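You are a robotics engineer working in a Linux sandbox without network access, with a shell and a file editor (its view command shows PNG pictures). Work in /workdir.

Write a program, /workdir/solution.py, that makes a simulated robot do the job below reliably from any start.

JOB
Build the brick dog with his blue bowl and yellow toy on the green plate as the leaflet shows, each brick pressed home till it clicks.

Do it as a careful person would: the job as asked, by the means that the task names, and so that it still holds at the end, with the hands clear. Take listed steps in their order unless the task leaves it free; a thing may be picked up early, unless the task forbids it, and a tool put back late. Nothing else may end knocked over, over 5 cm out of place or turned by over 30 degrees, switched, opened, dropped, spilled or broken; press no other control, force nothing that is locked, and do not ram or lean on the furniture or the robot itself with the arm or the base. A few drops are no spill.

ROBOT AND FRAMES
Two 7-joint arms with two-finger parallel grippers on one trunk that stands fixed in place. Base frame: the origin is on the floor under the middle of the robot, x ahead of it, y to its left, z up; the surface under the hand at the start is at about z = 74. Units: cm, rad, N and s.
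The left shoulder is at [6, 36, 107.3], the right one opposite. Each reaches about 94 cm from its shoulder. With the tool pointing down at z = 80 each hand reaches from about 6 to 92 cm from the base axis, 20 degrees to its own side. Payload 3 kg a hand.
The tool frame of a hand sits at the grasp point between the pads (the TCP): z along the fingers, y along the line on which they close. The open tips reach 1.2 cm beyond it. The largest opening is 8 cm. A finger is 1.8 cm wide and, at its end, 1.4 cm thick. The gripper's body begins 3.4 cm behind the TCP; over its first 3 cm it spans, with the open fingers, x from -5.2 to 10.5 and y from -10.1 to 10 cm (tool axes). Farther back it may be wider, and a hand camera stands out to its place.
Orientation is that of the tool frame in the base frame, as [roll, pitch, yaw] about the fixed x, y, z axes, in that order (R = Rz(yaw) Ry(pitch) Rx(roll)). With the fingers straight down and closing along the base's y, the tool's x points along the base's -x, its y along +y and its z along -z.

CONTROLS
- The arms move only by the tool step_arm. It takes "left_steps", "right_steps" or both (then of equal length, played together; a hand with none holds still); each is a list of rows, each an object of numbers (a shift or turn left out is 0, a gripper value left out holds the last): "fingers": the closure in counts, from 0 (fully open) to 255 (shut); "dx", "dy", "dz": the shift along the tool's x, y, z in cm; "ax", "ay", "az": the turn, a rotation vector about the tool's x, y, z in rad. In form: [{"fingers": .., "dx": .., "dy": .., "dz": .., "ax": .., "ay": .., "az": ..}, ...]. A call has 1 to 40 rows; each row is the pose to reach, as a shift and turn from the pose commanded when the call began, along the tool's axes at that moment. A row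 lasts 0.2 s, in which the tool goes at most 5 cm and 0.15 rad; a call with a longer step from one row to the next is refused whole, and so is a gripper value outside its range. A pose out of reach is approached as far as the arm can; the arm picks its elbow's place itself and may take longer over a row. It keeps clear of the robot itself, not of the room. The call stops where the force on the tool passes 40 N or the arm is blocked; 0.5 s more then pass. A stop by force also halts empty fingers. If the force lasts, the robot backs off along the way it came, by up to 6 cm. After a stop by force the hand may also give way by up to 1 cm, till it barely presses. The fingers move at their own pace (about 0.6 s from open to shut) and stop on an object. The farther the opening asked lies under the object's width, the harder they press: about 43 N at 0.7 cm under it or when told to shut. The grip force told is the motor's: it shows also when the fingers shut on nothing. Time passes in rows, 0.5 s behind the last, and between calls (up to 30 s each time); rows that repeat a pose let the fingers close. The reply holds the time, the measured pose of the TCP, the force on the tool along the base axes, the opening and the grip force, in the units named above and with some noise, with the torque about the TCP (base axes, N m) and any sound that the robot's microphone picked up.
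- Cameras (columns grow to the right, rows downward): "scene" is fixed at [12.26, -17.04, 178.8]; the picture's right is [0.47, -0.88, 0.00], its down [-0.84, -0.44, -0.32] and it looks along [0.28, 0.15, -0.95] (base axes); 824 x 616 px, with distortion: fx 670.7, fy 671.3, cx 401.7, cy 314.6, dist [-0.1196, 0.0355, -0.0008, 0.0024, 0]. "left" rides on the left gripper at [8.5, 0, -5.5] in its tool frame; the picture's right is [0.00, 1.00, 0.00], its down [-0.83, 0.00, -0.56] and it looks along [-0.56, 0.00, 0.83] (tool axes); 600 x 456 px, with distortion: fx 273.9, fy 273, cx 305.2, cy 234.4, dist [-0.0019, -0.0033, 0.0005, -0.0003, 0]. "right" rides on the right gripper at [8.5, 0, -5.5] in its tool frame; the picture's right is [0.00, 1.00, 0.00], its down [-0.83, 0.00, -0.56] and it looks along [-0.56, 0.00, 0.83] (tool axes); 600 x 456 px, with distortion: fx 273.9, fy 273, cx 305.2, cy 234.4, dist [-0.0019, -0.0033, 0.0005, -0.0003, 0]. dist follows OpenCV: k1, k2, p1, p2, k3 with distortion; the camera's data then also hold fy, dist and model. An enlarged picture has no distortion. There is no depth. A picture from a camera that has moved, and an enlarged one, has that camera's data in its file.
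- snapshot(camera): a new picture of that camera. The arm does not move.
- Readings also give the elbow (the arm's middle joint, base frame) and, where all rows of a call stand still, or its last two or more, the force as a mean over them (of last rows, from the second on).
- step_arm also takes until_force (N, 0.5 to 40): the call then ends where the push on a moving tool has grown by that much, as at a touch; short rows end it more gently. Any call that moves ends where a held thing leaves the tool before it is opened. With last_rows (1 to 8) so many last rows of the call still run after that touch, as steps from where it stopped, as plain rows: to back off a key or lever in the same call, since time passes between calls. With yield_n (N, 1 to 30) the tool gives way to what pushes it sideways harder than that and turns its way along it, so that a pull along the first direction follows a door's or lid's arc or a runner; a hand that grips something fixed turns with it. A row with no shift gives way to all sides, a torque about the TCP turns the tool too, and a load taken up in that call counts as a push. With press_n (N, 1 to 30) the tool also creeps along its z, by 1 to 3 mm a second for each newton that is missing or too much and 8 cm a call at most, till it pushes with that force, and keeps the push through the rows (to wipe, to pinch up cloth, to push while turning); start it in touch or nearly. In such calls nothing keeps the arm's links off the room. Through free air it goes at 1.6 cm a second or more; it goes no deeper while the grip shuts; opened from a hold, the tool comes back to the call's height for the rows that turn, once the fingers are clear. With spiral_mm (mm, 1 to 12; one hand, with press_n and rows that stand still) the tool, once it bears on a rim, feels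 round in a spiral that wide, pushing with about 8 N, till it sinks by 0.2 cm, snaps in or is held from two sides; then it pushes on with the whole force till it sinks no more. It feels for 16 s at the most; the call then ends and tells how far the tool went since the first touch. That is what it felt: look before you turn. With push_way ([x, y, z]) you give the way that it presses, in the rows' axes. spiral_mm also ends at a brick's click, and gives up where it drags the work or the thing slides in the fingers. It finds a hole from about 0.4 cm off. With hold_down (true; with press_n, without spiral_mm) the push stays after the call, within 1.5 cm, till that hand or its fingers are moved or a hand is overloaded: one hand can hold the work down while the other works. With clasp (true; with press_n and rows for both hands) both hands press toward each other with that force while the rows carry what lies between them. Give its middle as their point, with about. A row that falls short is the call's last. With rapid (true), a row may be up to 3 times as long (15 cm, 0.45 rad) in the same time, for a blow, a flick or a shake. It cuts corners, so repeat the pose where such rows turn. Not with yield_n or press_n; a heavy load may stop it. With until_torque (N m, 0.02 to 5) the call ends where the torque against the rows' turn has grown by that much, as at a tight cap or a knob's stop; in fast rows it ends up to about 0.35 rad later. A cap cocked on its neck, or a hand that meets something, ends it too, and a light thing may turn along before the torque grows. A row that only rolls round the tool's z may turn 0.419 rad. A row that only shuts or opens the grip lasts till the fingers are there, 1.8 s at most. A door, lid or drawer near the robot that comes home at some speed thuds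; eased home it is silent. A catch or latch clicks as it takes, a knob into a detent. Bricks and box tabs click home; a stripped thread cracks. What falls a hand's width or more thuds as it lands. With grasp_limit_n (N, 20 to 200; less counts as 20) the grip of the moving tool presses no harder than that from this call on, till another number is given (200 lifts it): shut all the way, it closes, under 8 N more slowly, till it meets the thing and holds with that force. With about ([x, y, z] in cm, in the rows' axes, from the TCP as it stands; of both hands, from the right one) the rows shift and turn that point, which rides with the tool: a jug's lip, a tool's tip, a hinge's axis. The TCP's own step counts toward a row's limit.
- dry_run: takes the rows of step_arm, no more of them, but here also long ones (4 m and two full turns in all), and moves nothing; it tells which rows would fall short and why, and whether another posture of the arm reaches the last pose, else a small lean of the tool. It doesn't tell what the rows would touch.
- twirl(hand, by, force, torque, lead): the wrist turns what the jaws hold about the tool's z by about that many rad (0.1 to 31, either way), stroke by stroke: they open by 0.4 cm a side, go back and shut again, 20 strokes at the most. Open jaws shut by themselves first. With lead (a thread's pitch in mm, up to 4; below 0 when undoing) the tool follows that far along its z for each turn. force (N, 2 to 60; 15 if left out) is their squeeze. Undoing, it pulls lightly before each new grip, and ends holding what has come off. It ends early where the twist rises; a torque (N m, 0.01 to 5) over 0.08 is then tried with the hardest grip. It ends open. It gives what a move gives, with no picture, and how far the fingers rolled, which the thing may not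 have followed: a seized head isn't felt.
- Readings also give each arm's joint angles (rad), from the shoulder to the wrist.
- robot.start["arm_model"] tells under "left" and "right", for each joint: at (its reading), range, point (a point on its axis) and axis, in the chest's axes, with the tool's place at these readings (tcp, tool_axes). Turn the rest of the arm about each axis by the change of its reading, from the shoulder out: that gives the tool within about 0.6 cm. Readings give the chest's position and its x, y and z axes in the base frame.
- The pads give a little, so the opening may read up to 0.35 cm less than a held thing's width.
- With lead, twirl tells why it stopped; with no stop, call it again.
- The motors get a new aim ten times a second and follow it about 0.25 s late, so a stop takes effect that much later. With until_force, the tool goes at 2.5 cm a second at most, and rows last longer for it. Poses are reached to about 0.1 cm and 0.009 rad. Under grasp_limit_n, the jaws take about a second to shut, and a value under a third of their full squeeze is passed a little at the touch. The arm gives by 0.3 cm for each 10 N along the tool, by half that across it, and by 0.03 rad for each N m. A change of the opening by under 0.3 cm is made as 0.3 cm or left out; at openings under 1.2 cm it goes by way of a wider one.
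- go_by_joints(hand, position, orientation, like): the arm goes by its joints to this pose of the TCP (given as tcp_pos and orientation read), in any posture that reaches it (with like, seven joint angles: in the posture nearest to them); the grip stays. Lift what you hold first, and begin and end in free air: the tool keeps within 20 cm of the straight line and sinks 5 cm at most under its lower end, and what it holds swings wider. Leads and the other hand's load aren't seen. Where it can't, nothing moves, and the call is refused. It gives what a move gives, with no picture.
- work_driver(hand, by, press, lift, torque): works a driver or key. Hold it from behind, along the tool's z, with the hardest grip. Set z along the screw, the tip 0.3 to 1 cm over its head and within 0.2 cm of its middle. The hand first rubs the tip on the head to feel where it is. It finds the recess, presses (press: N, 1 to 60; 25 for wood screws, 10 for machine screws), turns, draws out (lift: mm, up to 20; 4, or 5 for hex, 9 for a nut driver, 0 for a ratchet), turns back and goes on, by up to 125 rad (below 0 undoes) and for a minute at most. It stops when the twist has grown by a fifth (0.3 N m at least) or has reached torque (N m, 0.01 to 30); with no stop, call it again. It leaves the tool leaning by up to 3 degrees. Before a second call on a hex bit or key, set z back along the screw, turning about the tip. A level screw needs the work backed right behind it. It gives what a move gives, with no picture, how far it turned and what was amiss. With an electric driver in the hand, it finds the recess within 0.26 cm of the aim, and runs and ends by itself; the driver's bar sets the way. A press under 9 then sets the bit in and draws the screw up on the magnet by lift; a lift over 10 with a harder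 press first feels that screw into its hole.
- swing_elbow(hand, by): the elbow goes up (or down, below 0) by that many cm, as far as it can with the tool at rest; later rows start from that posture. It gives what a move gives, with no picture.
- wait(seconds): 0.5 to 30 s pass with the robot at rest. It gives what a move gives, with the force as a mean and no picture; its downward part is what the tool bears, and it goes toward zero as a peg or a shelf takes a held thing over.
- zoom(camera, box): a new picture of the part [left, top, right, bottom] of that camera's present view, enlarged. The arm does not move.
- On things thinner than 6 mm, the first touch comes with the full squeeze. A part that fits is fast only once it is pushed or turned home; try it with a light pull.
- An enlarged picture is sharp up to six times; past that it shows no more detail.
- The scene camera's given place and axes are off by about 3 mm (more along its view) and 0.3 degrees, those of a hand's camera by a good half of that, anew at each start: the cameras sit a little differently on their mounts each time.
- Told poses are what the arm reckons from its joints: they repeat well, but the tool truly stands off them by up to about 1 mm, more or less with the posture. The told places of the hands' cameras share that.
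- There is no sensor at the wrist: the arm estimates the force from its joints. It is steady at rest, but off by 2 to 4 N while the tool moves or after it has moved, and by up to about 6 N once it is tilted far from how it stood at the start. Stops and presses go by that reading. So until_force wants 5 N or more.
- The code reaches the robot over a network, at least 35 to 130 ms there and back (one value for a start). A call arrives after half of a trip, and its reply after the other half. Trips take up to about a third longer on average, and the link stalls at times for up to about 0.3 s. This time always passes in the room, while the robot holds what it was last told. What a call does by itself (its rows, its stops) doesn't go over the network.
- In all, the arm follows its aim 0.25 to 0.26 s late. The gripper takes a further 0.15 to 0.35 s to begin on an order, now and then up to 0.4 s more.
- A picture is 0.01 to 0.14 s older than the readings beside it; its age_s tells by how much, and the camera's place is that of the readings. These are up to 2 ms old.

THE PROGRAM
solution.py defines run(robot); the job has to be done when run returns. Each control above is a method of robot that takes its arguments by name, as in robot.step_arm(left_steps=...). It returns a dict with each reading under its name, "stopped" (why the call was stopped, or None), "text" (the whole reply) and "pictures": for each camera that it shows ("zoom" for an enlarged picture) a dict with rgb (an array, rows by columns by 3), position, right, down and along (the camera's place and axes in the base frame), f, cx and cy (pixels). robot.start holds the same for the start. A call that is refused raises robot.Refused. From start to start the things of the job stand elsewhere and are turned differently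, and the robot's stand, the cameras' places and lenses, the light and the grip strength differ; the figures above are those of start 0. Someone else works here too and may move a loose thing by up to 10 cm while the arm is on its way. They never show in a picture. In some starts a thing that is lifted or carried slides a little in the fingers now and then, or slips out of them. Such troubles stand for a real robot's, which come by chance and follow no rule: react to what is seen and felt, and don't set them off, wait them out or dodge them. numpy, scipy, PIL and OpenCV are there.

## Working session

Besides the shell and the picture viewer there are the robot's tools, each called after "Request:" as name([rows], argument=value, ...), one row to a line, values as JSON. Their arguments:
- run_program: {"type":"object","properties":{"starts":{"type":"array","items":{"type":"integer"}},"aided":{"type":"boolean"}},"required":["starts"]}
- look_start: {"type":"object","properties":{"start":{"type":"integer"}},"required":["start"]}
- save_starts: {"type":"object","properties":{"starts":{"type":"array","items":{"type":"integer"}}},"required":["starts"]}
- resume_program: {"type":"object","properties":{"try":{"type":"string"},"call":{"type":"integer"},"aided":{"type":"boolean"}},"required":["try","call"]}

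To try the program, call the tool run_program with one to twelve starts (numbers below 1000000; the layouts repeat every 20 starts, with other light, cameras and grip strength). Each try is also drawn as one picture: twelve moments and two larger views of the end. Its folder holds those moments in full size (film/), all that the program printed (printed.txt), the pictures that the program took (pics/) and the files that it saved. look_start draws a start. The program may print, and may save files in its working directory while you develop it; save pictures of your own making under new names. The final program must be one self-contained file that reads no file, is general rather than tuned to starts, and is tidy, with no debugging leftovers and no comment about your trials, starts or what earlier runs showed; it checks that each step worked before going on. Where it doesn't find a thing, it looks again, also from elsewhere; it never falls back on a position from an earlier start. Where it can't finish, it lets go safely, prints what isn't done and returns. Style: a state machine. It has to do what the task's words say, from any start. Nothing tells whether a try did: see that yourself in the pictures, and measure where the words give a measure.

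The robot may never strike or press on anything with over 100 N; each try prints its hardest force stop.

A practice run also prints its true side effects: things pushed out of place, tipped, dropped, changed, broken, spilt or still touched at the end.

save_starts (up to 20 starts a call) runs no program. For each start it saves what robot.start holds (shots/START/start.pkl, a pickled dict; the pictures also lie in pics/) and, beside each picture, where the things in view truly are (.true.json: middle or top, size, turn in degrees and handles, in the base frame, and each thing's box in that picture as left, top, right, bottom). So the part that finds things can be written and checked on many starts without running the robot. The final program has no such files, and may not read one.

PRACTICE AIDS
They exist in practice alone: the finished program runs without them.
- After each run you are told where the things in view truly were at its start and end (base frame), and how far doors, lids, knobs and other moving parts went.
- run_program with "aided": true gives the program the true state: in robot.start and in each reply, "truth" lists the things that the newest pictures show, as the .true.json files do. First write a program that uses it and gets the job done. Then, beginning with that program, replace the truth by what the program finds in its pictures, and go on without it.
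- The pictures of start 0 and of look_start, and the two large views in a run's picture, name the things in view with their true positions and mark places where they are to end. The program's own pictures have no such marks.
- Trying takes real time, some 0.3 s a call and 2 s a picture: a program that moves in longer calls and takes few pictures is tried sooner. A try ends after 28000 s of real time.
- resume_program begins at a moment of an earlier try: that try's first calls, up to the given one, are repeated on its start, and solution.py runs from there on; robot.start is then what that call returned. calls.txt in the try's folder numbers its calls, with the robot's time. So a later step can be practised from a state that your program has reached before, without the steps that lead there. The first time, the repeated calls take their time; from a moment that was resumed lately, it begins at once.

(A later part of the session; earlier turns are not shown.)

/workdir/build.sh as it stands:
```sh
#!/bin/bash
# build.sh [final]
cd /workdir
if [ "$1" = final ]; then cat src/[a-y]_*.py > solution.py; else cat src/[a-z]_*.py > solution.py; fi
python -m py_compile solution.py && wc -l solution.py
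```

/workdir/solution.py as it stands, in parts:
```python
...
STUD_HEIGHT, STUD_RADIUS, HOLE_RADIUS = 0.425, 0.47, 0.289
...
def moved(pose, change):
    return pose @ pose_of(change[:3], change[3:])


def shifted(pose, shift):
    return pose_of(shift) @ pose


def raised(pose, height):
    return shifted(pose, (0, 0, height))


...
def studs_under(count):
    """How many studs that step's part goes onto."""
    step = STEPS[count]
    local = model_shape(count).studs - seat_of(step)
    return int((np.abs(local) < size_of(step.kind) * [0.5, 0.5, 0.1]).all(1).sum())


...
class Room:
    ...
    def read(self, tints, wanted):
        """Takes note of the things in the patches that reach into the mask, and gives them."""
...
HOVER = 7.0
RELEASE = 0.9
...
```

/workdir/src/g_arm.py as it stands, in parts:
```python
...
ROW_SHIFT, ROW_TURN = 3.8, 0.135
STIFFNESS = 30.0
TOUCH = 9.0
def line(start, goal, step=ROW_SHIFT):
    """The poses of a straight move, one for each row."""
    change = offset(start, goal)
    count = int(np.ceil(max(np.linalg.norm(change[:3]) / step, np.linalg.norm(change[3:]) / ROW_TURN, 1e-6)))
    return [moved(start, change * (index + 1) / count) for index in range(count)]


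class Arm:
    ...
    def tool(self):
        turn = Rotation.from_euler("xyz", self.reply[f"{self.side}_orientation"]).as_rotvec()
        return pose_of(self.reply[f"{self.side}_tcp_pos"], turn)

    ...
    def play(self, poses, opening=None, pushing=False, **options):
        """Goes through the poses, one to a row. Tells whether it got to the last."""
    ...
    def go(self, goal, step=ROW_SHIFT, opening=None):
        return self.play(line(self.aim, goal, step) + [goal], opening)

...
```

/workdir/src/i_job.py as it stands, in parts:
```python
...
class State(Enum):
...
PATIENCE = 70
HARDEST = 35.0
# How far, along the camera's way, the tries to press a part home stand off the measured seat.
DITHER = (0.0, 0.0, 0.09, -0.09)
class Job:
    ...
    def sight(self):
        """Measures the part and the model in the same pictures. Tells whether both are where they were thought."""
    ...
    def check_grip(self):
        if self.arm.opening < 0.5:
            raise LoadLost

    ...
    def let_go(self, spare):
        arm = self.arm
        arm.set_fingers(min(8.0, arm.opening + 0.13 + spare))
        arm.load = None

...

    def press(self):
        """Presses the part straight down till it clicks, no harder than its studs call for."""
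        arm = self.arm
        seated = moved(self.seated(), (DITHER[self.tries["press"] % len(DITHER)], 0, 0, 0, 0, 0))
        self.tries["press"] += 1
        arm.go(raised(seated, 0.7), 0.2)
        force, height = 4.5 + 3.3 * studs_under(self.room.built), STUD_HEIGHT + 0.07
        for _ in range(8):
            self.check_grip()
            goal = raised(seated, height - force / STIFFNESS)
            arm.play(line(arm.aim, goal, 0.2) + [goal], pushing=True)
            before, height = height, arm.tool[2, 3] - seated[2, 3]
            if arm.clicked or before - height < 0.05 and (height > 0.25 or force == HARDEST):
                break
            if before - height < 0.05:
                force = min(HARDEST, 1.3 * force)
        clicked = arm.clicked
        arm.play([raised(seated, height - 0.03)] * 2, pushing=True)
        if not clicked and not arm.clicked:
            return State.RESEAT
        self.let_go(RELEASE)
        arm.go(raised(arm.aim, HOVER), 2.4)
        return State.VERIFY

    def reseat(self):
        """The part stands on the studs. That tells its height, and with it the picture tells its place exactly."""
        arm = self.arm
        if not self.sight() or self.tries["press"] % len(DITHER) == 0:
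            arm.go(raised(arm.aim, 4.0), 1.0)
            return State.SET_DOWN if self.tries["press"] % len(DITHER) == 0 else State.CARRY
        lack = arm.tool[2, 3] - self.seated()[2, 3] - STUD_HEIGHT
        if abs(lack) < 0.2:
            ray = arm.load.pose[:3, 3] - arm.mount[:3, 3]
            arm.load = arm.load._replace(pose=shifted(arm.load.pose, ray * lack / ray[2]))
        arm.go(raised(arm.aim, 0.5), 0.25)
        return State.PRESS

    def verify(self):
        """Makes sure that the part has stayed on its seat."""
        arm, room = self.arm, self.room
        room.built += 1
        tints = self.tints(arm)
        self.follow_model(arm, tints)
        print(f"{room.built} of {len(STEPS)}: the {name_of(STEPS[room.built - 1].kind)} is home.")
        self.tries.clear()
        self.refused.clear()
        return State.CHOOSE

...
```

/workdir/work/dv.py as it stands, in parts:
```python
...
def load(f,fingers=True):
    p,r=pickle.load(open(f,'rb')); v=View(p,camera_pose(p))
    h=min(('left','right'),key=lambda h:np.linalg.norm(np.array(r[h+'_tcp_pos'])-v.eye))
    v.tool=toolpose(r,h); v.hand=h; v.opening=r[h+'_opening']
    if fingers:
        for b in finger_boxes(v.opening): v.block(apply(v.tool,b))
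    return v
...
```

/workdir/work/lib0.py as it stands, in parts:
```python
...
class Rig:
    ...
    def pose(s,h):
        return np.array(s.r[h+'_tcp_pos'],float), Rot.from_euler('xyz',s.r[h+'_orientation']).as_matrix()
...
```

```bash
cd /workdir && cat src/e_model.py src/f_room.py src/h_plan.py src/z_dev.py
```

```text
# ---------------------------------------------------------------- the green plate and what is built on it

def paint_model(view, pose, count):
    """For each pixel the number of the model's part that shows there: 0 for the plate, -1 for none."""
    owners = np.full(view.blocked.shape, -1, np.int8)
    boxes = model_shape(count).boxes
    eye = apply(inverse(pose), view.eye)
    for index in sorted(range(len(boxes)), key=lambda i: (round(boxes[i][0][2], 1), -abs(sum(boxes[i])[0] / 2 - eye[0]))):
        low, high = boxes[index]
        owners[view.silhouette(apply(pose, corners_of(low, high + [0, 0, 0.15]))) > 0] = index
    return owners


STEP_COLOURS = np.int8([COLOUR_NAMES.index(step.kind.colour) for step in (BASE, *STEPS)])


def colour_agreement(tints, pose, count):
    """How well, from 0 to 1, the view's colours agree with the model in that pose, and on how many cm^2."""
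    owners = paint_model(tints.view, pose, count)
    expected = (owners >= 0) & (tints.view.blocked == 0)
    same = expected & (tints.labels == STEP_COLOURS[owners])
    total = (expected | tints.of("green")).sum()
    share = (0.6 * same.sum() + 0.4 * (expected & tints.filled).sum()) / max(1, total)
    return share, total / tints.view.scale_at(pose[:3, 3]) ** 2


def plate_guesses(tints):
    """Poses in which the plate would cover the green that the view shows."""
    green = cv2.morphologyEx(np.uint8(tints.of("green")), cv2.MORPH_OPEN, np.ones((3, 3), np.uint8)) > 0
    green &= largest_patch(cv2.dilate(np.uint8(green), np.ones((15, 15), np.uint8)))
    if green.sum() < 400:
        return
    places = tints.view.on_level(pixels_of(green), TABLE + PLATE)[:, :2]
    middle, extent, angle = cv2.minAreaRect(np.float32(places))
    for quarter in range(4):
        seen = flat_pose(*middle, TABLE, np.radians(angle) + quarter * np.pi / 2)
        spare = (size_of(BASE.kind)[:2] - (extent[::-1] if quarter % 2 else extent)) / 2
        if spare.min() > -1.5:
            for x in {-spare[0], spare[0]} if abs(spare[0]) > 0.3 else {0}:
                for y in {-spare[1], spare[1]} if abs(spare[1]) > 0.3 else {0}:
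                    yield seen @ pose_of((x, y, 0))


def fit_model(views, count, guess, reach):
    return fit_edges(views, model_shape(count), guess, (1, 1, 0.12, 0.004, 0.004, 0.2), reach, levelled(guess))


def find_model(tints, count, known=None):
    """The fit of the model in the view, or None. The studs repeat, so the colours choose among the likely poses."""
    def agreement(pose):
        return colour_agreement(tints, pose, count)[0]

    guesses = sorted(plate_guesses(tints), key=agreement, reverse=True)[:2]
    fits = [] if known is None else [fit_model([tints.view], count, known, 0.3)]
    for guess in guesses:
        if fits and distance(guess, fits[0].pose) < 0.6 and abs(wrap(yaw_of(guess) - yaw_of(fits[0].pose))) < 0.06:
            break
        fits.append(fit_model([tints.view], count, guess, 0.45))
    marks = [agreement(fit.pose) + 0.3 * fit.support for fit in fits]
    if known is not None and distance(fits[0].pose, known) < 0.6:
        marks[0] += 0.02
    best = fits[int(np.argmax(marks))] if fits else None
    return best if best and best.support > 0.3 and agreement(best.pose) > 0.7 else None


def studs_under(count):
    """How many studs that step's part goes onto."""
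    step = STEPS[count]
    local = model_shape(count).studs - seat_of(step)
    return int((np.abs(local) < size_of(step.kind) * [0.5, 0.5, 0.1]).all(1).sum())


# ---------------------------------------------------------------- the part in the fingers

class Load(namedtuple("Load", "kind pose")):
    """A part with its pose in the tool's frame."""

    @property
    def outline(self):
        return apply(self.pose, part_shape(self.kind).outline)

    @property
    def width(self):
        return float(np.ptp(self.outline[:, 1]))

    @property
    def ready(self):
        """Whether it is held upright, by its middle and across the dog, so that it can go straight onto the model."""
        return abs(self.pose[0, 0]) > 0.995 and self.pose[2, 2] < -0.995 and abs(self.pose[0, 3]) < 0.65


def fit_load(view, load):
    """Fits the part in the fingers, where it may have slid or turned."""
    shape, expected = part_shape(load.kind), view.tool @ load.pose

    def best_fit(turn):
        spread = np.repeat((0.25, turn), 3)
        fits = [fit_edges([view], shape, shifted(expected, slide * view.tool[:3, 2]), spread, 0.2)
                for slide in np.arange(-0.9, 1.3, 0.3)]
        best = max(fits, key=lambda fit: fit.support).pose
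        return fit_edges([view], shape, best, spread, 0.08, shifted(expected, best[:3, 3] - expected[:3, 3]))

    straight = best_fit(0.005)
    turned = best_fit(0.15) if straight.support < 0.7 else straight
    return turned if turned.support > straight.support + 0.1 else straight


# ---------------------------------------------------------------- what stands where

class Room:
    """The table, the leaflet, the model and the loose things, as last seen."""

    def __init__(self):
        self.table = self.leaflet = self.model = None
        self.built = 0
        self.things = []

    def block_surroundings(self, view):
        """Masks out all that is off the table or behind the leaflet."""
        view.blocked |= 1 - view.silhouette_ahead(np.c_[self.table, np.full(len(self.table), TABLE)])
        if self.leaflet is not None:
            view.blocked |= view.silhouette_ahead(apply(self.leaflet, LEAFLET), 2)

    def inset(self, place):
        """How far the place lies inside the table's edge."""
        return cv2.pointPolygonTest(self.table, (float(place[0]), float(place[1])), True)

    def model_mask(self, tints):
        grow = 2 * int(0.2 * tints.view.scale_at(self.model[:3, 3])) + 3
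        model = paint_model(tints.view, self.model, self.built) >= 0
        return cv2.dilate(np.uint8(model), np.ones((grow, grow), np.uint8)) > 0

    def unexplained(self, tints):
        """Forgets the things that the view shows to be gone; gives the patches that no known thing accounts for."""
        view = tints.view
        model = self.model_mask(tints)
        explained = model.copy()
        for thing in list(self.things):
            pixels = view.project(thing.outline)
            in_view = view.shows(pixels).mean()
            if in_view == 0 or view.depths(thing.outline).min() < 2:
                continue
            shown = (view.silhouette(thing.outline) > 0) & (view.blocked == 0) & ~model
            scale = view.scale_at(thing.centre)
            filled = tints.filled[shown].mean() if shown.sum() > 1.5 * scale ** 2 else 1.0
            if in_view == 1 and (filled < 0.7 or thing.kind is None) or in_view > 0.5 and filled < 0.25:
                self.things.remove(thing)
            else:
                explained |= view.silhouette(thing.outline, int(0.45 * scale) + 1) > 0
        return list(tints.blobs(~explained))

    def read(self, tints, wanted):
        """Takes note of the things in the patches that reach into the mask, and gives them."""
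        view, model, found = tints.view, self.model_mask(tints), []
        patches = [(patch, scale, view.shows_whole(patch)) for patch, scale in tints.blobs(~model)]
        view.blocked |= model
        while patches:
            patch, scale, whole = patches.pop()
            if not (patch & wanted).any():
                continue
            part = recognise(tints, patch) if whole else None
            found.append(part or lump_of(view, patch))
            if part:
                rest = patch & (view.silhouette(part.outline, int(0.15 * scale) + 1) == 0)
                patches += [(piece, scale, whole) for piece, _ in tints.blobs(rest) if tints.shady[piece].mean() < 0.5]
        return [thing for thing in found if self.add(thing)]

    def add(self, thing):
        """A part takes the place of what was thought to lie there; a lump does not push out a part."""
        near = [other for other in self.things if np.linalg.norm((other.centre - thing.centre)[:2]) < 1.6]
        if thing.kind is None and any(other.kind for other in near):
            return False
        thing.inspected = any(other.inspected for other in near)
        self.things = [other for other in self.things if other not in near] + [thing]
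        return True


class Relief:
    """The height of everything on the table round some places."""

    CELL, BORDER = 0.2, 22.0

    def __init__(self, room, places, built, ignored=None):
        places = np.atleast_2d(places)[:, :2]
        self.origin = places.min(0) - self.BORDER
        self.size = np.int32((np.ptp(places, axis=0) + 2 * self.BORDER) / self.CELL)
        self.heights = np.zeros(self.size, np.float32)
        self.grown = {}
        solids = [thing.outline for thing in room.things if thing is not ignored]
        if built is not None:
            solids += [apply(room.model, corners_of(low, high + [0, 0, STUD_HEIGHT]))
                       for low, high in model_shape(built).boxes]
        for solid in sorted(solids, key=lambda points: points[:, 2].max()):
            hull = cv2.convexHull(np.float32((solid[:, 1::-1] - self.origin[::-1]) / self.CELL))
            cv2.fillConvexPoly(self.heights, np.int32(np.round(hull * 8)), solid[:, 2].max() - TABLE, shift=3)
        if room.leaflet is not None:
            x, y = (self.origin[axis] - room.leaflet[axis, 3] + np.arange(self.size[axis]) * self.CELL for axis in (0, 1))
            back, side = (np.add.outer(x * room.leaflet[0, axis], y * room.leaflet[1, axis]) for axis in (0, 1))
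            depth, half, top = LEAFLET.max(0)
            paper = np.clip(back * LEAFLET_SLOPE, 0, top) * (back < depth + 1) * (np.abs(side) < half + 1)
            self.heights = np.maximum(self.heights, np.float32(paper))

    def gaps(self, points, margin):
        """How far each point lies over whatever is within the margin of it."""
        if margin not in self.grown:
            size = 2 * round(margin / self.CELL) + 1
            wide = cv2.dilate(self.heights, cv2.getStructuringElement(cv2.MORPH_ELLIPSE, (size, size)))
            self.grown[margin] = TABLE + wide + 0.5 * margin * (wide > 0)
        cells = np.clip(np.int32(np.round((points[..., :2] - self.origin) / self.CELL)), 0, self.size - 1)
        return points[..., 2] - self.grown[margin][cells[..., 0], cells[..., 1]]

    def crowding(self, points):
        """A cost for how near the points come to anything; infinite where they would touch."""
        for margin, cost in ((1.2, 0.0), (0.8, 0.5), (0.4, 2.0), (0.2, 6.0)):
            if self.gaps(points, margin).min() > 0:
                return cost
        return np.inf


# ---------------------------------------------------------------- choosing grasps and places

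# A way to take a thing: the tool's pose, the opening beforehand, and how the part will then sit in the hand.
Grasp = namedtuple("Grasp", "cost arm tool opening load")
DETOUR = 10.0
HOVER = 7.0
RELEASE = 0.9


def grip_height(kind, lean=0.0):
    """How high over the part's underside the TCP holds it."""
    return (0.65 if kind.height == BRICK else 0.14) + 1.2 * np.cos(lean) + 0.9 * abs(np.sin(lean))


def grasps(room, arms, thing, built, plain=False):
    """The ways to take an upright part, the best first. Unless plain: also askew, leaning, by an end or crosswise."""
    kind, pose = thing.kind, levelled(thing.pose)
    relief = Relief(room, pose[:3, 3], built, thing)
    end = (kind.along - 2) * PITCH / 2
    skews = (0,) if plain or kind.along > 3 else (0, -0.3, 0.3, -0.55, 0.55)
    leans = (0,) if plain else (0, 0.3, -0.25, 0.55)
    slides = (0,) if plain or kind.along < 4 else (0, -end / 2, end / 2, -end, end)
    found = []
    for quarter, skew, lean, slide in product(range(4), skews, leans, slides):
        crosswise = quarter % 2 and kind.along != kind.across
        if crosswise and (plain or slide or kind.along > 4):
            continue
        point, heading = apply(pose, (slide, 0, grip_height(kind, lean))), yaw_of(pose) + quarter * np.pi / 2
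        tool = hand_pose(point, heading + skew, lean)
        strains = [arm.strain(tool) for arm in arms]
        if min(strains) == np.inf:
            continue
        width = np.ptp(thing.outline @ tool[:3, 1])
        crowding, opening = min((relief.crowding(apply(tool, hand_points(width + spare))) + cost, width + spare)
                                for spare, cost in ((1.6, 0), (0.8, 0.7)))
        part = pose if kind.along != kind.across else pose @ flat_pose(0, 0, 0, quarter * np.pi / 2)
        load = Load(kind, inverse(tool) @ part)
        cost = crowding + (0 if load.ready else DETOUR) + 14 * abs(skew) + 8 * abs(lean) + 0.3 * abs(slide)
        found += [Grasp(cost + strain, arm, tool, opening, load)
                  for arm, strain in zip(arms, strains) if cost + strain < np.inf and opening <= 8]
    return sorted(found, key=lambda grasp: grasp.cost)


def squared_up(pose):
    """A part's pose in the tool's frame once the pads have turned it to lie flat against them."""
    axis = max(pose[:3, :3].T, key=lambda axis: abs(axis[1]))
    turn = np.cross(axis * np.sign(axis[1]), [0, 1, 0])
    sine = max(np.linalg.norm(turn), 1e-9)
    return pose_of(turn=turn * np.arcsin(sine) / sine) @ pose


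def seat_pose(model, step, quarter):
    return model @ flat_pose(*seat_of(step), quarter * np.pi / 2)


def seatings(room, arm, load):
    """The ways to set the load on the next step's seat, the best first: each a cost and the part's quarter turns."""
    step = STEPS[room.built]
    relief = Relief(room, room.model[:3, 3], None)
    beside_dog = seat_of(step)[1] != 0
    found = []
    for quarter in range(4) if beside_dog else (0, 2):
        tool = seat_pose(room.model, step, quarter) @ inverse(load.pose)
        camera = apply(inverse(room.model), apply(tool, (6, 0, 0)))
        off_plate = np.maximum(np.abs(camera[:2]) - size_of(BASE.kind)[:2] / 2, 0).sum()
        cost = relief.crowding(apply(tool, hand_points(2 * PITCH + RELEASE))) + arm.strain(tool) + 0.3 * off_plate
        if cost < np.inf:
            found.append((cost + 0.1 * abs(arm.wrist_turn(tool) - arm.wrist_turn(arm.aim)), quarter))
    return sorted(found)


def sidestep(count):
    """The way, in the model's axes, that leads from that step's seat away from a neighbour that touches it."""
    step = STEPS[count]
    for other in STEPS[:count]:
        if other.row == step.row and other.level + other.kind.height > step.level + 0.1:
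            if other.column + other.kind.along == step.column:
                return np.array([1.0, 0, 0])
            if other.column == step.column + step.kind.along:
                return np.array([-1.0, 0, 0])
    return np.zeros(3)


def free_spot(room, arm, taker, load):
    """A tool pose in which the arm can set its load down so that the taker gets at it at any time, or None."""
    (x0, y0), (x1, y1) = room.table.min(0), room.table.max(0)
    places = [np.array([x, y]) for x in np.arange(x0, x1, 3.0) for y in np.arange(y0, y1, 3.0)]
    outline = part_shape(load.kind).outline
    radius = np.linalg.norm(outline[:, :2], axis=1).max()
    places = [place for place in places if room.inset(place) > radius + 4
              and 33 < np.linalg.norm(place - taker.shoulder) < 68 and 31 < np.linalg.norm(place - arm.shoulder) < 70]
    if not places:
        return None
    places.sort(key=lambda place: np.linalg.norm(place - arm.aim[:2, 3]) + 0.5 * np.linalg.norm(place - room.model[:2, 3]))
    relief = Relief(room, np.array(places), len(STEPS))
    plain = hand_pose((0, 0, grip_height(load.kind)), 0)
    for tolerated in (0.0, 1.0, 4.0):
        for place in places:
            for yaw in np.arange(8) * np.pi / 4:
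                part = flat_pose(*place, TABLE, yaw)
                tool = part @ inverse(load.pose)
                if relief.gaps(apply(part, outline) + [0, 0, 0.01], 2.4).min() < 0 or arm.strain(tool) > tolerated:
                    continue
                again = min(relief.crowding(apply(turned @ plain, hand_points(4.8))) + taker.strain(turned @ plain)
                            for turned in (part, part @ flat_pose(0, 0, 0, np.pi)))
                if again + relief.crowding(apply(tool, hand_points(arm.opening + 1.6))) <= tolerated:
                    return tool
    return None




# ================================================================ development only
import pickle as _pk, time as _time, traceback as _tb
np.set_printoptions(precision=2, suppress=True, linewidth=200)
STOP_AT = 99
_log = open("log.txt", "w", buffering=1)
_S = {"n": 0, "t": 0, "state": ""}
def L(*a): print("%6.1f" % _S["t"], *a, file=_log)
def _wrap(owner, name, after):
    get = owner.get if isinstance(owner, dict) else lambda n: getattr(owner, n)
    f = get(name)
    def g(*a, **k):
        r = f(*a, **k); after(r, *a, **k); return r
    if isinstance(owner, dict): owner[name] = g
    else: setattr(owner, name, g)
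def _p(T): return "[%.2f %.2f %.2f y%.1f]" % (*T[:3, 3], np.degrees(yaw_of(T)))
def _o(o): return "mm%s mrad%s" % (np.round(o[:3] * 10, 1), np.round(o[3:] * 1000).astype(int))
def _play(r, arm, poses, opening=None, pushing=False, **k):
    q = arm.reply; _S["t"] = q["t"]
    L("   ", arm.side[0], len(poses), "rows ->", np.round(poses[-1][:3, 3], 2), "h%.0f" % np.degrees(heading_of(poses[-1])), "err", _o(offset(poses[-1], arm.tool)), "F", q[arm.side + "_wrist_force"],
      "o", arm.opening, q.get("heard") or "", q["stopped"] or "", "" if r else "FALSE", "until" if k else "")
_wrap(Arm, "play", _play)
def _view(v, arm, points=None):
    _S["n"] += 1; job = _S["job"]; room = job.room
    name = "v%03d_%d_%s%s" % (_S["n"], room.built, _S["state"], "" if points is None else "_z")
    cv2.imwrite(name + ".png", v.rgb[..., ::-1])
    _pk.dump(dict(f=v.focal, middle=v.middle, told=v.pose, correction=np.eye(4), tool=v.tool, opening=arm.opening, side=arm.side, tint=arm.table_tint,
                  load=arm.load and (tuple(arm.load.kind), arm.load.pose), built=room.built, model=room.model, table=room.table, leaflet=room.leaflet, quarter=job.quarter,
                  things=[(t.kind and tuple(t.kind), t.pose, t.outline) for t in room.things]), open(name + ".pkl", "wb"))
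    L("    pic", name)
_wrap(Arm, "view", _view)
_wrap(Arm, "reaches", lambda r, *a: r or L("    dry run: falls short"))
_wrap(Arm, "learn_camera", lambda r, arm, *a: L("    mount", np.round(arm.mount[:3, 3], 2), np.round(Rotation.from_matrix(arm.mount[:3, :3]).as_rotvec() * 1000)))
_wrap(Room, "add", lambda r, room, t: L("    +", name_of(t.kind) if t.kind else "lump %s" % np.ptp(t.outline, axis=0)[:2], _p(t.pose), "%.2f" % t.score, "" if t.upright or not t.kind else "TUMBLED", "" if r else "(not added)"))
_wrap(globals(), "fit_load", lambda r, view, l: L("    load", _o(offset(view.tool @ l.pose, r.pose)), "sup %.2f" % r.support, "in hand", np.round((inverse(view.tool) @ r.pose)[:3, 3], 2)))
_wrap(globals(), "fit_model", lambda r, views, n, g, reach: L("    model", _p(r.pose), _o(offset(g, r.pose)), "sup %.2f" % r.support))
_wrap(globals(), "find_model", lambda r, tints, n, known=None: L("    found", r and (_p(r.pose), "agree %.2f area %.0f" % colour_agreement(tints, r.pose, n))))
_attend = Job.attend
def attend(self, state):
    _S["job"], _S["state"] = self, state.name
    if self.room.built >= STOP_AT: return State.DONE
    t = _time.process_time()
    L(state.name, self.room.built, name_of(self.step.kind) if self.room.built < len(STEPS) else "")
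    try: new = _attend(self, state)
    except Exception:
        L(_tb.format_exc()); raise
    if state is State.CHOOSE and new is State.APPROACH:
        g = self.grasp_plan; L("    plan", g.arm.side, name_of(g.load.kind), "cost %.1f" % g.cost, "ready", g.load.ready, "cpu %.1f" % (_time.process_time() - t))
    if state is State.SURVEY: L("    things", Counter(name_of(t.kind) if t.kind else "lump" for t in self.room.things), "leaflet", self.room.leaflet is not None and _p(self.room.leaflet))
    return new
Job.attend = attend
_run = run
def run(robot):
    if "left" not in robot.start.get("pictures", {}) or "right" not in robot.start.get("pictures", {}):
        pics = {s: robot.snapshot(camera=s) for s in SHOULDERS}
        robot.start["pictures"] = {s: pics[s]["pictures"][s] for s in SHOULDERS}
    _run(robot)
```

```bash
cd /workdir && ls runs | tail -15 && grep -n -A32 "^ *[0-9.]* PRESS" runs/012_start4/log.txt | cut -c1-190 | head -90
```

```text
007_start9
008_start0
009_start0
010_start1
010_start12
010_start7
011_start0
011_start1
011_start12
011_start17
011_start2
011_start3
011_start4
011_start7
012_start4
99:  43.3 PRESS 0 white 2x2 brick
100-  45.0     l 4 rows -> [56.29  9.15 77.16] h-93 err mm[-0.2 -0.5 -0.2] mrad[ 3 -1  1] F [1.9, -1.2, 1.1] o 3.1    
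101-  46.7     l 6 rows -> [56.29  9.15 76.36] h-93 err mm[-0.3  0.5 -4.1] mrad[-1 -1  1] F [0.7, 0.3, 8.6] o 3.1    
102-  47.7     l 2 rows -> [56.29  9.15 76.18] h-93 err mm[-0.3  0.5 -5.5] mrad[-1 -1  3] F [-0.4, 0.8, 11.4] o 3.1    
103-  48.7     l 2 rows -> [56.29  9.15 76.7 ] h-93 err mm[-0.  -0.4 -0.2] mrad[ 0 -1  1] F [1.7, -0.5, 1.0] o 3.1    
104-  48.7 RESEAT 0 white 2x2 brick
105-  48.7     pic v036_0_RESEAT_z
106-  48.7     load mm[-0. -0.  0.] mrad[0 0 0] sup 0.91 in hand [ 0.   -0.02  1.87]
107-  48.7     mount [ 8.57  0.1  -5.48] [-467. -470. 1520.]
108-  48.7     pic v037_0_RESEAT
109-  48.7     model [55.85 2.76 73.97 y-93.5] mm[ 0.  -0.5  0.1] mrad[ 0  0 -2] sup 0.87
110-  50.3     l 4 rows -> [56.29  9.15 77.2 ] h-93 err mm[-0.3  0.2 -0.1] mrad[ 3 -1  1] F [1.0, -0.1, -1.8] o 3.1    
111:  50.3 PRESS 0 white 2x2 brick
112-  51.5     l 3 rows -> [56.23  8.94 77.  ] h-94 err mm[ 0.4  0.3 -0.3] mrad[ 3  0 -1] F [1.7, -0.2, -1.2] o 3.1    
113-  53.2     l 6 rows -> [56.23  8.94 76.2 ] h-94 err mm[ 0.1  0.7 -4.8] mrad[-1 -3 -1] F [0.3, 1.0, 9.4] o 3.1    
114-  54.2     l 2 rows -> [56.23  8.94 76.09] h-94 err mm[ 0.3  0.9 -3.7] mrad[-1 -3 -1] F [0.8, 0.4, 8.7] o 3.1 click   
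115-  55.2     l 2 rows -> [56.23  8.94 76.43] h-94 err mm[ 0.5  0.4 -0.3] mrad[ 2 -3 -1] F [2.6, -0.3, 3.0] o 3.1    
116-  56.3     l 1 rows -> [56.23  8.94 76.43] h-94 err mm[ 0.6 -0.1  0.1] mrad[ 2 -3 -1] F [1.3, 0.1, 0.2] o 4.1    
117-  57.7     l 4 rows -> [56.23  8.97 83.43] h-94 err mm[-0.1 -0.2 -0.2] mrad[-1 -2  0] F [1.4, -0.6, -0.4] o 4.1    
118-  57.7 VERIFY 0 white 2x2 brick
119-  57.7     pic v038_1_VERIFY
120-  57.7     model [55.87 2.59 73.93 y-93.5] mm[ 1.7  0.4 -0.4] mrad[1 3 0] sup 0.77
121-  57.7     found ('[55.87 2.59 73.93 y-93.5]', 'agree 0.96 area 159')
122-  57.7 CHOOSE 1 white 2x2 brick
123-  57.7     plan right white 2x2 brick cost 0.3 ready True cpu 0.0
124-  57.7 APPROACH 1 white 2x2 brick
125-  61.5     l 15 rows -> [ 36.  54. 108.] h-0 err mm[ 0.9 -0.5 -0.3] mrad[-2  0 -1] F [1.1, -0.7, 0.7] o 4.1    
126-  64.9     r 14 rows -> [ 64.47 -23.54  82.85] h33 err mm[-0.1 -0.5  0.4] mrad[0 2 3] F [-0.1, 1.2, -1.1] o 4.8    
127-  64.9     pic v039_1_APPROACH
128-  64.9     pic v040_1_APPROACH_z
129-  64.9     + white 2x2 brick [64.48 -23.86 74.16 y33.2] 0.97  
130-  64.9 GRASP 1 white 2x2 brick
131-  66.7     r 3 rows -> [ 64.48 -23.86  78.85] h33 err mm[-0.7 -0.7 -0.4] mrad[ 0  2 -3] F [0.3, 0.3, -1.2] o 4.8    
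132-  68.6     r 7 rows -> [ 64.48 -23.86  75.85] h33 err mm[-0.   0.3  0. ] mrad[-2  2 -3] F [1.1, 0.0, -0.4] o 4.8    until
133-  70.3     r 1 rows -> [ 64.48 -23.85  75.85] h33 err mm[ 0.1  0.2 -0.1] mrad[-1  2 -2] F [1.1, 0.2, -0.4] o 3.1    
134-  71.7     r 4 rows -> [ 64.48 -23.86  79.85] h33 err mm[ 0.3 -0.2  0.3] mrad[-2  2 -3] F [0.7, 0.3, -0.8] o 3.1    
135-  71.7     pic v041_1_GRASP_z
136-  71.7     load mm[-0.1 -0.2  2. ] mrad[ 0 -1 -1] sup 0.88 in hand [ 0.01 -0.02  1.65]
137-  71.7     mount [ 8.47 -0.01 -5.48] [-467. -470. 1522.]
138-  71.7 CARRY 1 white 2x2 brick
139-  74.0     r 8 rows -> [55.66 -0.6  82.21] h87 err mm[-0.2 -0.8  0.2] mrad[ 1 -6  8] F [0.2, 0.8, -0.7] o 3.1    
140-  74.0     pic v042_1_CARRY
141-  74.0     model [55.94 2.52 74.16 y-93.6] mm[0.6 0.7 2.3] mrad[ 0 -4 -2] sup 0.84
142-  74.0     found ('[55.94 2.52 74.16 y-93.6]', 'agree 0.97 area 145')
143-  74.0     mount [ 8.48 -0.01 -5.39] [-468. -470. 1521.]
--
155:  77.3 PRESS 1 white 2x2 brick
156-  78.8     r 3 rows -> [55.74 -0.61 77.18] h87 err mm[ 0.4 -0.3 -0.4] mrad[-1 -1 -1] F [0.8, 0.2, -0.3] o 3.1    
157-  80.5     r 6 rows -> [55.74 -0.61 76.38] h87 err mm[-0.1 -0.5 -4. ] mrad[-1 -1 -1] F [-1.3, -1.4, 8.2] o 3.1    
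158-  81.5     r 2 rows -> [55.74 -0.61 76.19] h87 err mm[-0.5 -0.5 -3.4] mrad[ 0 -1  1] F [0.5, -1.8, 7.7] o 3.1 click   
159-  82.5     r 2 rows -> [55.74 -0.61 76.5 ] h87 err mm[0.1 0.2 0.1] mrad[-1 -1 -1] F [0.0, 0.2, 0.7] o 3.1    
160-  83.6     r 1 rows -> [55.74 -0.61 76.5 ] h87 err mm[0.1 0.2 0.1] mrad[-1 -1 -1] F [0.3, 0.3, 0.3] o 4.1    
161-  85.0     r 4 rows -> [55.73 -0.62 83.5 ] h87 err mm[-0.2  0.4 -0.2] mrad[-1 -1 -1] F [-0.3, -0.1, -0.8] o 4.1    
162-  85.0 VERIFY 1 white 2x2 brick
163-  85.0     pic v046_2_VERIFY
164-  85.0     model [55.92 2.54 74.08 y-93.6] mm[ 0.1 -0.2 -0.3] mrad[-1 -3 -1] sup 0.81
165-  85.0     found ('[55.92 2.54 74.08 y-93.6]', 'agree 0.98 area 185')
```

```bash
cd /workdir && cat src/b_shape.py src/c_view.py
```

```text
# ---------------------------------------------------------------- shapes

def circle(count):
    angles = (np.arange(count) + 0.5) * 2 * np.pi / count
    return np.c_[np.cos(angles), np.sin(angles), np.zeros(count)]


class Shape:
    """Parts joined to one body, with points along the edges that a camera can see."""

    BOX, HOLE, RING = range(3)

    def __init__(self, parts):
        self.kinds = [kind for kind, _ in parts]
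        self.boxes, studs, samples = [], [], []
        for index, (kind, seat) in enumerate(parts):
            size = size_of(kind) - [0, 0, PLAY]
            low = np.asarray(seat) - size * [0.5, 0.5, 0] + [0, 0, PLAY]
            self.boxes.append((low, low + size))
            own = np.array([[(i - (kind.along - 1) / 2) * PITCH, (j - (kind.across - 1) / 2) * PITCH, kind.height]
                            for i in range(kind.along) for j in range(kind.across)]) + seat
            studs.append(own)
            for points, tangents, sort in [*self._box_edges(low, size), *self._stud_edges(own)]:
                samples.append(np.c_[points, tangents, np.tile((index, sort), (len(points), 1))])
        self.studs = np.concatenate(studs)
        samples = np.concatenate(samples)
        self.points, self.tangents = samples[:, :3], samples[:, 3:6]
        self.owner, self.sort = samples[:, 6].astype(int), samples[:, 7].astype(int)
        tops = self.studs[:, None] + circle(8) * STUD_RADIUS + [0, 0, STUD_HEIGHT - 0.02]
        self.outline = np.concatenate([*(corners_of(*box) for box in self.boxes), tops.reshape(-1, 3)])

    @classmethod
    def _box_edges(cls, low, size):
        for axis, way in enumerate(np.eye(3)):
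            count = max(3, int(size[axis] / 0.16))
            run = np.outer((np.arange(count) + 0.5) / count * size[axis], way)
            for corner in np.unique(corners_of(low, low + size * (1 - way)), axis=0):
                yield corner + run, np.tile(way, (count, 1)), cls.BOX

    @classmethod
    def _stud_edges(cls, studs):
        spokes = circle(14)
        tangents = np.tile(np.cross([0, 0, 1], spokes), (len(studs), 1))
        for radius, rounding, sort in ((HOLE_RADIUS, 0, cls.HOLE), (STUD_RADIUS, 0.015, cls.RING)):
            points = studs[:, None] + spokes * radius + [0, 0, STUD_HEIGHT - rounding]
            yield points.reshape(-1, 3), tangents, sort

    def hides(self, points, eye):
        """Which of the points the body hides from the eye; all in the body's frame."""
        rays = eye - points
        rays[np.abs(rays) < 1e-9] = 1e-9
        hidden = np.zeros(len(points), bool)
        for low, high in self.boxes:
            a, b = (low + 0.008 - points) / rays, (high - 0.008 - points) / rays
            hidden |= np.maximum(np.minimum(a, b).max(1), 0) < np.minimum(np.maximum(a, b).min(1), 1)
        left = np.flatnonzero(~hidden)
        start, ray = points[left, None], rays[left, None]
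        a = (self.studs[:, 2] - start[..., 2]) / ray[..., 2]
        b = a + (STUD_HEIGHT - 0.02) / ray[..., 2]
        first, last = np.maximum(np.minimum(a, b), 0), np.minimum(np.maximum(a, b), 1)
        to_stud = self.studs[:, :2] - start[..., :2]
        nearest = np.clip((to_stud * ray[..., :2]).sum(-1) / (ray[..., :2] ** 2).sum(-1), first, last)
        miss = np.linalg.norm(to_stud - nearest[..., None] * ray[..., :2], axis=-1)
        hidden[left] = ((first < last) & (miss < STUD_RADIUS)).any(1)
        return hidden


@lru_cache(maxsize=None)
def part_shape(kind):
    return Shape([(kind, np.zeros(3))])


@lru_cache(maxsize=None)
def model_shape(count):
    """The green plate with the first so many parts on it."""
    return Shape([(step.kind, seat_of(step)) for step in (BASE, *STEPS[:count])])


def finger_boxes(opening):
    """The palm, the pads and the links between them, as boxes in the tool's frame."""
    half = opening / 2
    yield corners_of((-2.5, -10.5, -5.0), (2.6, 10.5, -3.15))
    for side in (-1, 1):
        yield corners_of((-1.0, side * (half - 0.12), -0.6), (0.95, side * (half + 1.6), 1.22))
        yield corners_of((-1.05, side * (half + 0.6), -1.6), (1.05, side * (half + 2.1), 0.0))
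        yield corners_of((-1.15, side * (half + 0.4), -3.4), (1.15, side * (half + 2.8), -1.2))


def box_points(low, high, step=0.7):
    """Points all over the faces of a box."""
    axes = [np.linspace(a, b, int(abs(b - a) / step) + 2) for a, b in zip(low, high)]
    grid = np.stack(np.meshgrid(*axes, indexing="ij"), -1)
    outer = np.ones(grid.shape[:3], bool)
    outer[1:-1, 1:-1, 1:-1] = False
    return grid[outer]


HAND_BODY = np.concatenate([
    box_points((-2.4, -10.3, -7.0), (2.4, 10.3, -3.4)),
    box_points((-3.3, -10.3, -11.0), (3.3, 10.3, -7.0), 1.5),
    box_points((-5.3, -1.9, -8.0), (-2.4, 1.9, -4.0)),
    box_points((2.4, -1.5, -10.0), (10.8, 1.5, -4.3)),
    *(circle(40) * radius + [0, 0, z] for radius, z in ((10.0, -11.0), (10.0, -16.0), (7.0, -22.0))),
])
FINGER = np.concatenate([
    box_points((-0.9, 0.0, -0.4), (0.9, 1.4, 1.2), 0.45),
    box_points((-0.9, 0.0, -1.1), (0.9, 2.0, -0.7), 0.45),
    box_points((-1.1, 1.0, -3.4), (1.1, 2.6, -1.5)),
])


def hand_points(opening):
    """Points all over the hand, in the tool's frame."""
    finger = FINGER + [0, opening / 2, 0]
    return np.concatenate([HAND_BODY, finger, finger * [1, -1, 1]])


# ---------------------------------------------------------------- pictures

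class View:
    """A picture without distortion, with the pose of its camera and a mask of what is not to be used."""

    def __init__(self, picture, pose):
        rgb = np.ascontiguousarray(picture["rgb"])
        self.focal, self.middle = float(picture["f"]), np.array([picture["cx"], picture["cy"]], float)
        if picture.get("dist") is not None:
            ideal = np.array([[self.focal, 0, self.middle[0]], [0, self.focal, self.middle[1]], [0, 0, 1]])
            lens = ideal.copy()
            lens[1, 1] = picture.get("fy", self.focal)
            maps = cv2.initUndistortRectifyMap(lens, np.asarray(picture["dist"], float), None, ideal,
                                               rgb.shape[1::-1], cv2.CV_32FC1)
            rgb = cv2.remap(rgb, *maps, cv2.INTER_LINEAR, borderMode=cv2.BORDER_REPLICATE)
        self.rgb, self.pose = rgb, pose
        self.size = np.array(rgb.shape[1::-1])
        self.blocked = np.zeros(rgb.shape[:2], np.uint8)
        self.smooth = cv2.GaussianBlur(rgb.astype(np.float32), (0, 0), 0.9)

    @property
    def eye(self):
        return self.pose[:3, 3]

    def project(self, points):
        local = apply(inverse(self.pose), points)
        return self.middle + self.focal * local[..., :2] / np.maximum(local[..., 2:], 0.5)

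    def on_level(self, pixels, z):
        """Where the rays through these pixels meet a level plane."""
        flat = (np.asarray(pixels, float) - self.middle) / self.focal
        rays = np.concatenate([flat, np.ones_like(flat[..., :1])], -1) @ self.pose[:3, :3].T
        return self.eye + rays * (z - self.eye[2]) / np.minimum(rays[..., 2:], -0.02)

    def scale_at(self, point):
        """Pixels to a centimetre at that point."""
        return self.focal / max(1.0, self.depths(point))

    def silhouette(self, points, grow=0):
        mask = np.zeros_like(self.blocked)
        hull = cv2.convexHull(np.clip(self.project(points), -60000, 60000).astype(np.float32))
        hull = np.round(hull * 8).astype(np.int32)
        cv2.fillConvexPoly(mask, hull, 1, shift=3)
        if grow:
            cv2.polylines(mask, [hull], True, 1, 2 * grow + 1, shift=3)
        return mask

    def depths(self, points):
        return apply(inverse(self.pose), points)[..., 2]

    def silhouette_ahead(self, corners, grow=0):
        """The silhouette of a convex body that may reach behind the camera."""
        depths = self.depths(corners) - 4.0
        ahead, behind = depths > 0, depths <= 0
        shares = depths[ahead, None] / (depths[ahead, None] - depths[behind])
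        cuts = corners[ahead, None] + shares[..., None] * (corners[behind] - corners[ahead, None])
        points = np.concatenate([corners[ahead], cuts.reshape(-1, 3)])
        return self.silhouette(points, grow) if len(points) > 2 else np.zeros_like(self.blocked)

    def block(self, points, grow=2):
        self.blocked |= self.silhouette(points, grow)

    def shows(self, pixels, margin=3):
        inside = ((pixels >= margin) & (pixels < self.size - 1 - margin)).all(-1)
        columns, rows = np.moveaxis(np.clip(np.round(pixels), 0, self.size - 1).astype(int), -1, 0)
        return inside & (self.blocked[rows, columns] == 0)

    def shows_whole(self, mask):
        """Whether next to nothing of the patch can be cut off."""
        wider = cv2.dilate(np.pad(np.uint8(mask), 4), np.ones((7, 7), np.uint8))
        return self.shows(pixels_of(wider > cv2.erode(wider, None)) - 4, 0).mean() > 0.9

    def sample(self, image, pixels):
        return cv2.remap(image, pixels.astype(np.float32), None, cv2.INTER_LINEAR, borderMode=cv2.BORDER_REPLICATE)


def camera_pose(picture):
    pose = np.eye(4)
    axes = np.column_stack([picture["right"], picture["down"], picture["along"]])
    pose[:3, :3] = Rotation.from_matrix(axes).as_matrix()
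    pose[:3, 3] = picture["position"]
    return pose


# ---------------------------------------------------------------- fitting a shape to the edges in pictures

Fit = namedtuple("Fit", "pose support count information")


class Edges:
    """The edge points of a shape that one view shows."""

    def __init__(self, view, shape, pose, owners=None, most=1500):
        self.view = view
        chosen = np.flatnonzero(view.shows(view.project(apply(pose, shape.points))))
        if owners is not None:
            chosen = chosen[np.isin(shape.owner[chosen], owners)]
        chosen = chosen[~shape.hides(shape.points[chosen], apply(inverse(pose), view.eye))]
        if len(chosen) > most:
            chosen = chosen[np.linspace(0, len(chosen) - 1, most).astype(int)]
        self.points, self.tangents = shape.points[chosen], shape.tangents[chosen]
        self.owner, self.sort = shape.owner[chosen], shape.sort[chosen]
        self.scale = view.scale_at(apply(pose, self.points.mean(0))) if len(chosen) else 1.0

    def project(self, pose):
        """The points in the picture and the normals of their edges."""
        pixels = self.view.project(apply(pose, self.points))
        way = self.view.project(apply(pose, self.points + 0.01 * self.tangents)) - pixels
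        way /= np.maximum(np.linalg.norm(way, axis=1, keepdims=True), 1e-9)
        return pixels, way[:, ::-1] * [1, -1]

    def slopes(self, pixels, normals, reach):
        """How steeply the colour changes along each normal, from -reach to reach pixels, and the grain there."""
        steps = np.arange(-reach - 1, reach + 2)
        profile = self.view.sample(self.view.smooth, pixels[:, None] + steps[:, None] * normals[:, None])
        return np.linalg.norm(profile[:, 2:] - profile[:, :-2], axis=-1), 2.0 + 0.02 * profile[:, 1:-1].mean(-1)

    def match(self, pixels, normals, width):
        """For each point the distance to the likeliest edge within about that width, and its strength."""
        reach = int(np.ceil(2.2 * width)) + 1
        slopes, grain = self.slopes(pixels, normals, reach)
        steps = np.arange(-reach + 1, reach)
        inner = slopes[:, 1:-1]
        peaks = inner / grain[:, 1:-1] * ((inner >= slopes[:, :-2]) & (inner > slopes[:, 2:]))
        best = (np.sqrt(peaks) * np.exp(-0.5 * (steps / width) ** 2)).argmax(1)
        rows = np.arange(len(best))
        before, at, after = (slopes[rows, best + k] for k in range(3))
        between = np.clip(0.5 * (before - after) / np.minimum(before - 2 * at + after, -1e-6), -0.5, 0.5)
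        strength = peaks[rows, best]
        return steps[best] + between, np.clip((strength - 0.8) / 2.5, 0, 1)

    def jacobian(self, pose, pixels, normals):
        return np.column_stack([
            ((self.view.project(apply(moved(pose, 1e-4 * unit), self.points)) - pixels) * normals).sum(1) / 1e-4
            for unit in np.eye(6)])

    def agreement(self, pose):
        """For each point, from 0 to 1, how plainly the picture has an edge there."""
        tolerance = max(1.0, 0.035 * self.scale)
        miss, strength = self.match(*self.project(pose), 1.5 * tolerance)
        return strength * np.exp(-0.5 * (miss / tolerance) ** 2)


def fit_edges(views, shape, guess, spread, reach=0.25, prior=None):
    """Moves the shape from the guess till its edges lie on those in the views.

    spread: how far the pose may stand off the prior (the guess by default), along and about its own axes.
    """
    pose, prior = guess, guess if prior is None else prior
    stiffness = np.diag(1 / np.square(spread))
    information, sets = np.zeros((6, 6)), []
    for round_, width in enumerate(np.geomspace(reach, 0.025, 8)):
        if round_ in (0, 4):
            sets = [edges for edges in (Edges(view, shape, pose) for view in views) if len(edges.points) > 10]
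        if not sets:
            return Fit(guess, 0.0, 0, information)
        slopes, misses, strengths, widths = [], [], [], []
        for edges in sets:
            pixels, normals = edges.project(pose)
            in_pixels = max(1.2, width * edges.scale)
            miss, strength = edges.match(pixels, normals, in_pixels)
            slopes.append(edges.jacobian(pose, pixels, normals))
            misses.append(miss)
            strengths.append(strength)
            widths.append(np.full(len(miss), in_pixels))
        slopes, misses, strengths, widths = map(np.concatenate, (slopes, misses, strengths, widths))
        away, change = offset(prior, pose), np.zeros(6)
        for _ in range(4):
            weights = strengths / (1 + ((misses - slopes @ change) / (0.5 * widths)) ** 2) ** 2 / widths ** 2 / 4
            information = slopes.T @ (slopes * weights[:, None])
            change = np.linalg.solve(information + stiffness, slopes.T @ (weights * misses) - stiffness @ away)
        pose = moved(pose, change)
    agreement = np.concatenate([edges.agreement(pose) for edges in sets])
    return Fit(pose, float(agreement.mean()), len(agreement), information)
```

```bash
cd /workdir && grep -h -A6 "PRESS 5 " runs/010_start*/log.txt | cut -c1-170 | head -30; grep -h "click\|pop" runs/010_start*/log.txt | sed 's/.* o [0-9.]* //' | sort | uniq -c
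```

```text
 175.3 PRESS 5 brown 2x8 plate
 177.1     r 3 rows -> [ 42.99 -21.85  78.53] h18 err mm[-0.2 -0.6 -0.7] mrad[-3  0  1] F [1.1, 0.8, 1.7] o 3.07    
 180.0     r 11 rows -> [ 42.99 -21.85  77.05] h18 err mm[-1.1 -0.  -7.8] mrad[ 4 -3  0] F [-3.1, -2.3, 23.8] o 3.07 click   until
 181.0     r 2 rows -> [ 43.09 -21.82  77.83] h18 err mm[-0.3 -0.  -0.1] mrad[0 0 0] F [-0.2, 0.5, 0.9] o 3.07    
 181.0     pic v086_5_PRESS_z
 181.0     seated off aim mm[-1.4 -0.  -0.1] mrad[ 4 -3  0]
 182.4     r 1 rows -> [ 43.09 -21.82  77.83] h18 err mm[-0.2 -0.1  0. ] mrad[0 0 0] F [-0.3, 0.1, 1.3] o 4.06    
--
 169.9 PRESS 5 brown 2x8 plate
 171.4     r 3 rows -> [ 65.22 -24.66  78.57] h-10 err mm[-0.  -0.   0.4] mrad[-3  3 -1] F [-1.5, 1.5, 1.6] o 3.07    
 174.2     r 11 rows -> [ 65.22 -24.66  77.09] h-10 err mm[ -1.2   0.5 -10.5] mrad[-5 -4 -2] F [-7.6, -1.8, 21.1] o 3.07    until
 175.4     r 3 rows -> [ 65.22 -24.66  76.88] h-10 err mm[-1.4  0.6 -9.8] mrad[-5 -4 -2] F [-7.3, -0.2, 20.6] o 3.07 click   until
 176.3     r 2 rows -> [ 65.37 -24.62  77.86] h-10 err mm[-0.2  0.   0. ] mrad[0 0 0] F [-1.2, 0.5, 0.8] o 3.07    
 176.3     pic v088_5_PRESS_z
 176.3     seated off aim mm[-1.6  0.7  0.1] mrad[-5 -4 -2]
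--
 155.3 PRESS 5 brown 2x8 plate
 156.7     r 3 rows -> [59.17 -6.88 78.53] h-174 err mm[-0.5  0.2  0.1] mrad[ 1 -2  3] F [0.4, -0.6, 0.1] o 3.1    
 159.5     r 11 rows -> [59.17 -6.88 77.05] h-174 err mm[ 1.1 -0.4 -8.4] mrad[1 1 3] F [-3.5, -2.0, 16.2] o 3.1 click   until
 160.5     r 2 rows -> [59.27 -6.83 77.9 ] h-174 err mm[ 0.  -0.1  0. ] mrad[ 0  0 -2] F [0.7, 0.4, -0.9] o 3.1    
 160.5     pic v086_5_PRESS_z
 160.5     seated off aim mm[ 1.  -0.5 -0.7] mrad[1 1 1]
 161.8     r 1 rows -> [59.27 -6.83 77.9 ] h-174 err mm[0. 0. 0.] mrad[0 0 0] F [0.6, 0.3, -0.8] o 4.18    
      1 click   
     33 click   until
      3 click stopped in row 10 (right hand): the force on the tool changed by as much as was asked; the commanded pose now lies on the row's line, as far along as the tool got FALSE until
      2 click stopped in row 9 (right hand): the force on the tool changed by as much as was asked; the commanded pose now lies on the row's line, as far along as the tool got FALSE until
      2 pop   until
```

```bash
cd /workdir && python - <<'E'
import re
p='src/i_job.py'; s=open(p).read()
a=s.index("    def press(self):"); b=s.index("    def verify(self):")
s=s[:a]+'''    def press(self):
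        """Presses the part straight down till it clicks, no harder than its studs call for."""
        arm = self.arm
        seated = moved(self.seated(), (DITHER[self.tries["press"] % len(DITHER)], 0, 0, 0, 0, 0))
        self.tries["press"] += 1
        arm.go(raised(seated, 0.7), 0.2)
        force, height = 3.2 + 3.3 * studs_under(self.room.built), STUD_HEIGHT + 0.05
        clicked, stalls = False, 0
        while stalls < 2 and not (clicked and height < 0.2):
            goal = raised(seated, height - min(HARDEST, force * 1.3 ** stalls) / STIFFNESS)
            arm.play(line(arm.aim, goal, 0.2) + [goal], pushing=True)
            self.check_grip()
            before, height = height, arm.tool[2, 3] - seated[2, 3]
            clicked |= arm.clicked
            stalls += before - height < 0.06 or height < -0.3
        arm.play([raised(seated, height - 0.03)] * 2, pushing=True)
        return self.release() if (clicked or arm.clicked) and height < 0.2 else State.RESEAT

    def release(self):
        self.let_go(RELEASE)
        self.arm.go(raised(self.arm.aim, HOVER), 2.4)
        return State.VERIFY

    def reseat(self):
        """The part stands on the studs. That tells its height, and with it the picture tells its place exactly."""
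        arm = self.arm
        plain = self.sight()
        height = arm.tool[2, 3] - self.seated()[2, 3]
        if plain and height < 0.12:
            return self.release()
        if not plain or self.tries["press"] % len(DITHER) == 0:
            arm.go(raised(arm.aim, 4.0), 1.0)
            return State.SET_DOWN if self.tries["press"] % len(DITHER) == 0 else State.CARRY
        if abs(height - STUD_HEIGHT) < 0.2:
            ray = arm.load.pose[:3, 3] - arm.mount[:3, 3]
            arm.load = arm.load._replace(pose=shifted(arm.load.pose, 0.8 * ray * (height - STUD_HEIGHT) / ray[2]))
        arm.go(raised(arm.aim, 0.5), 0.25)
        return State.PRESS

'''+s[b:]
s=s.replace("HARDEST = 35.0","HARDEST = 33.0")
open(p,'w').write(s)
p='src/g_arm.py'; s=open(p).read()
s=s.replace("STIFFNESS = 30.0","STIFFNESS = 22.0")
open(p,'w').write(s)
E
./build.sh && sed -i 's/^STOP_AT = 99/STOP_AT = 1/' solution.py
```

```text
1750 solution.py
```

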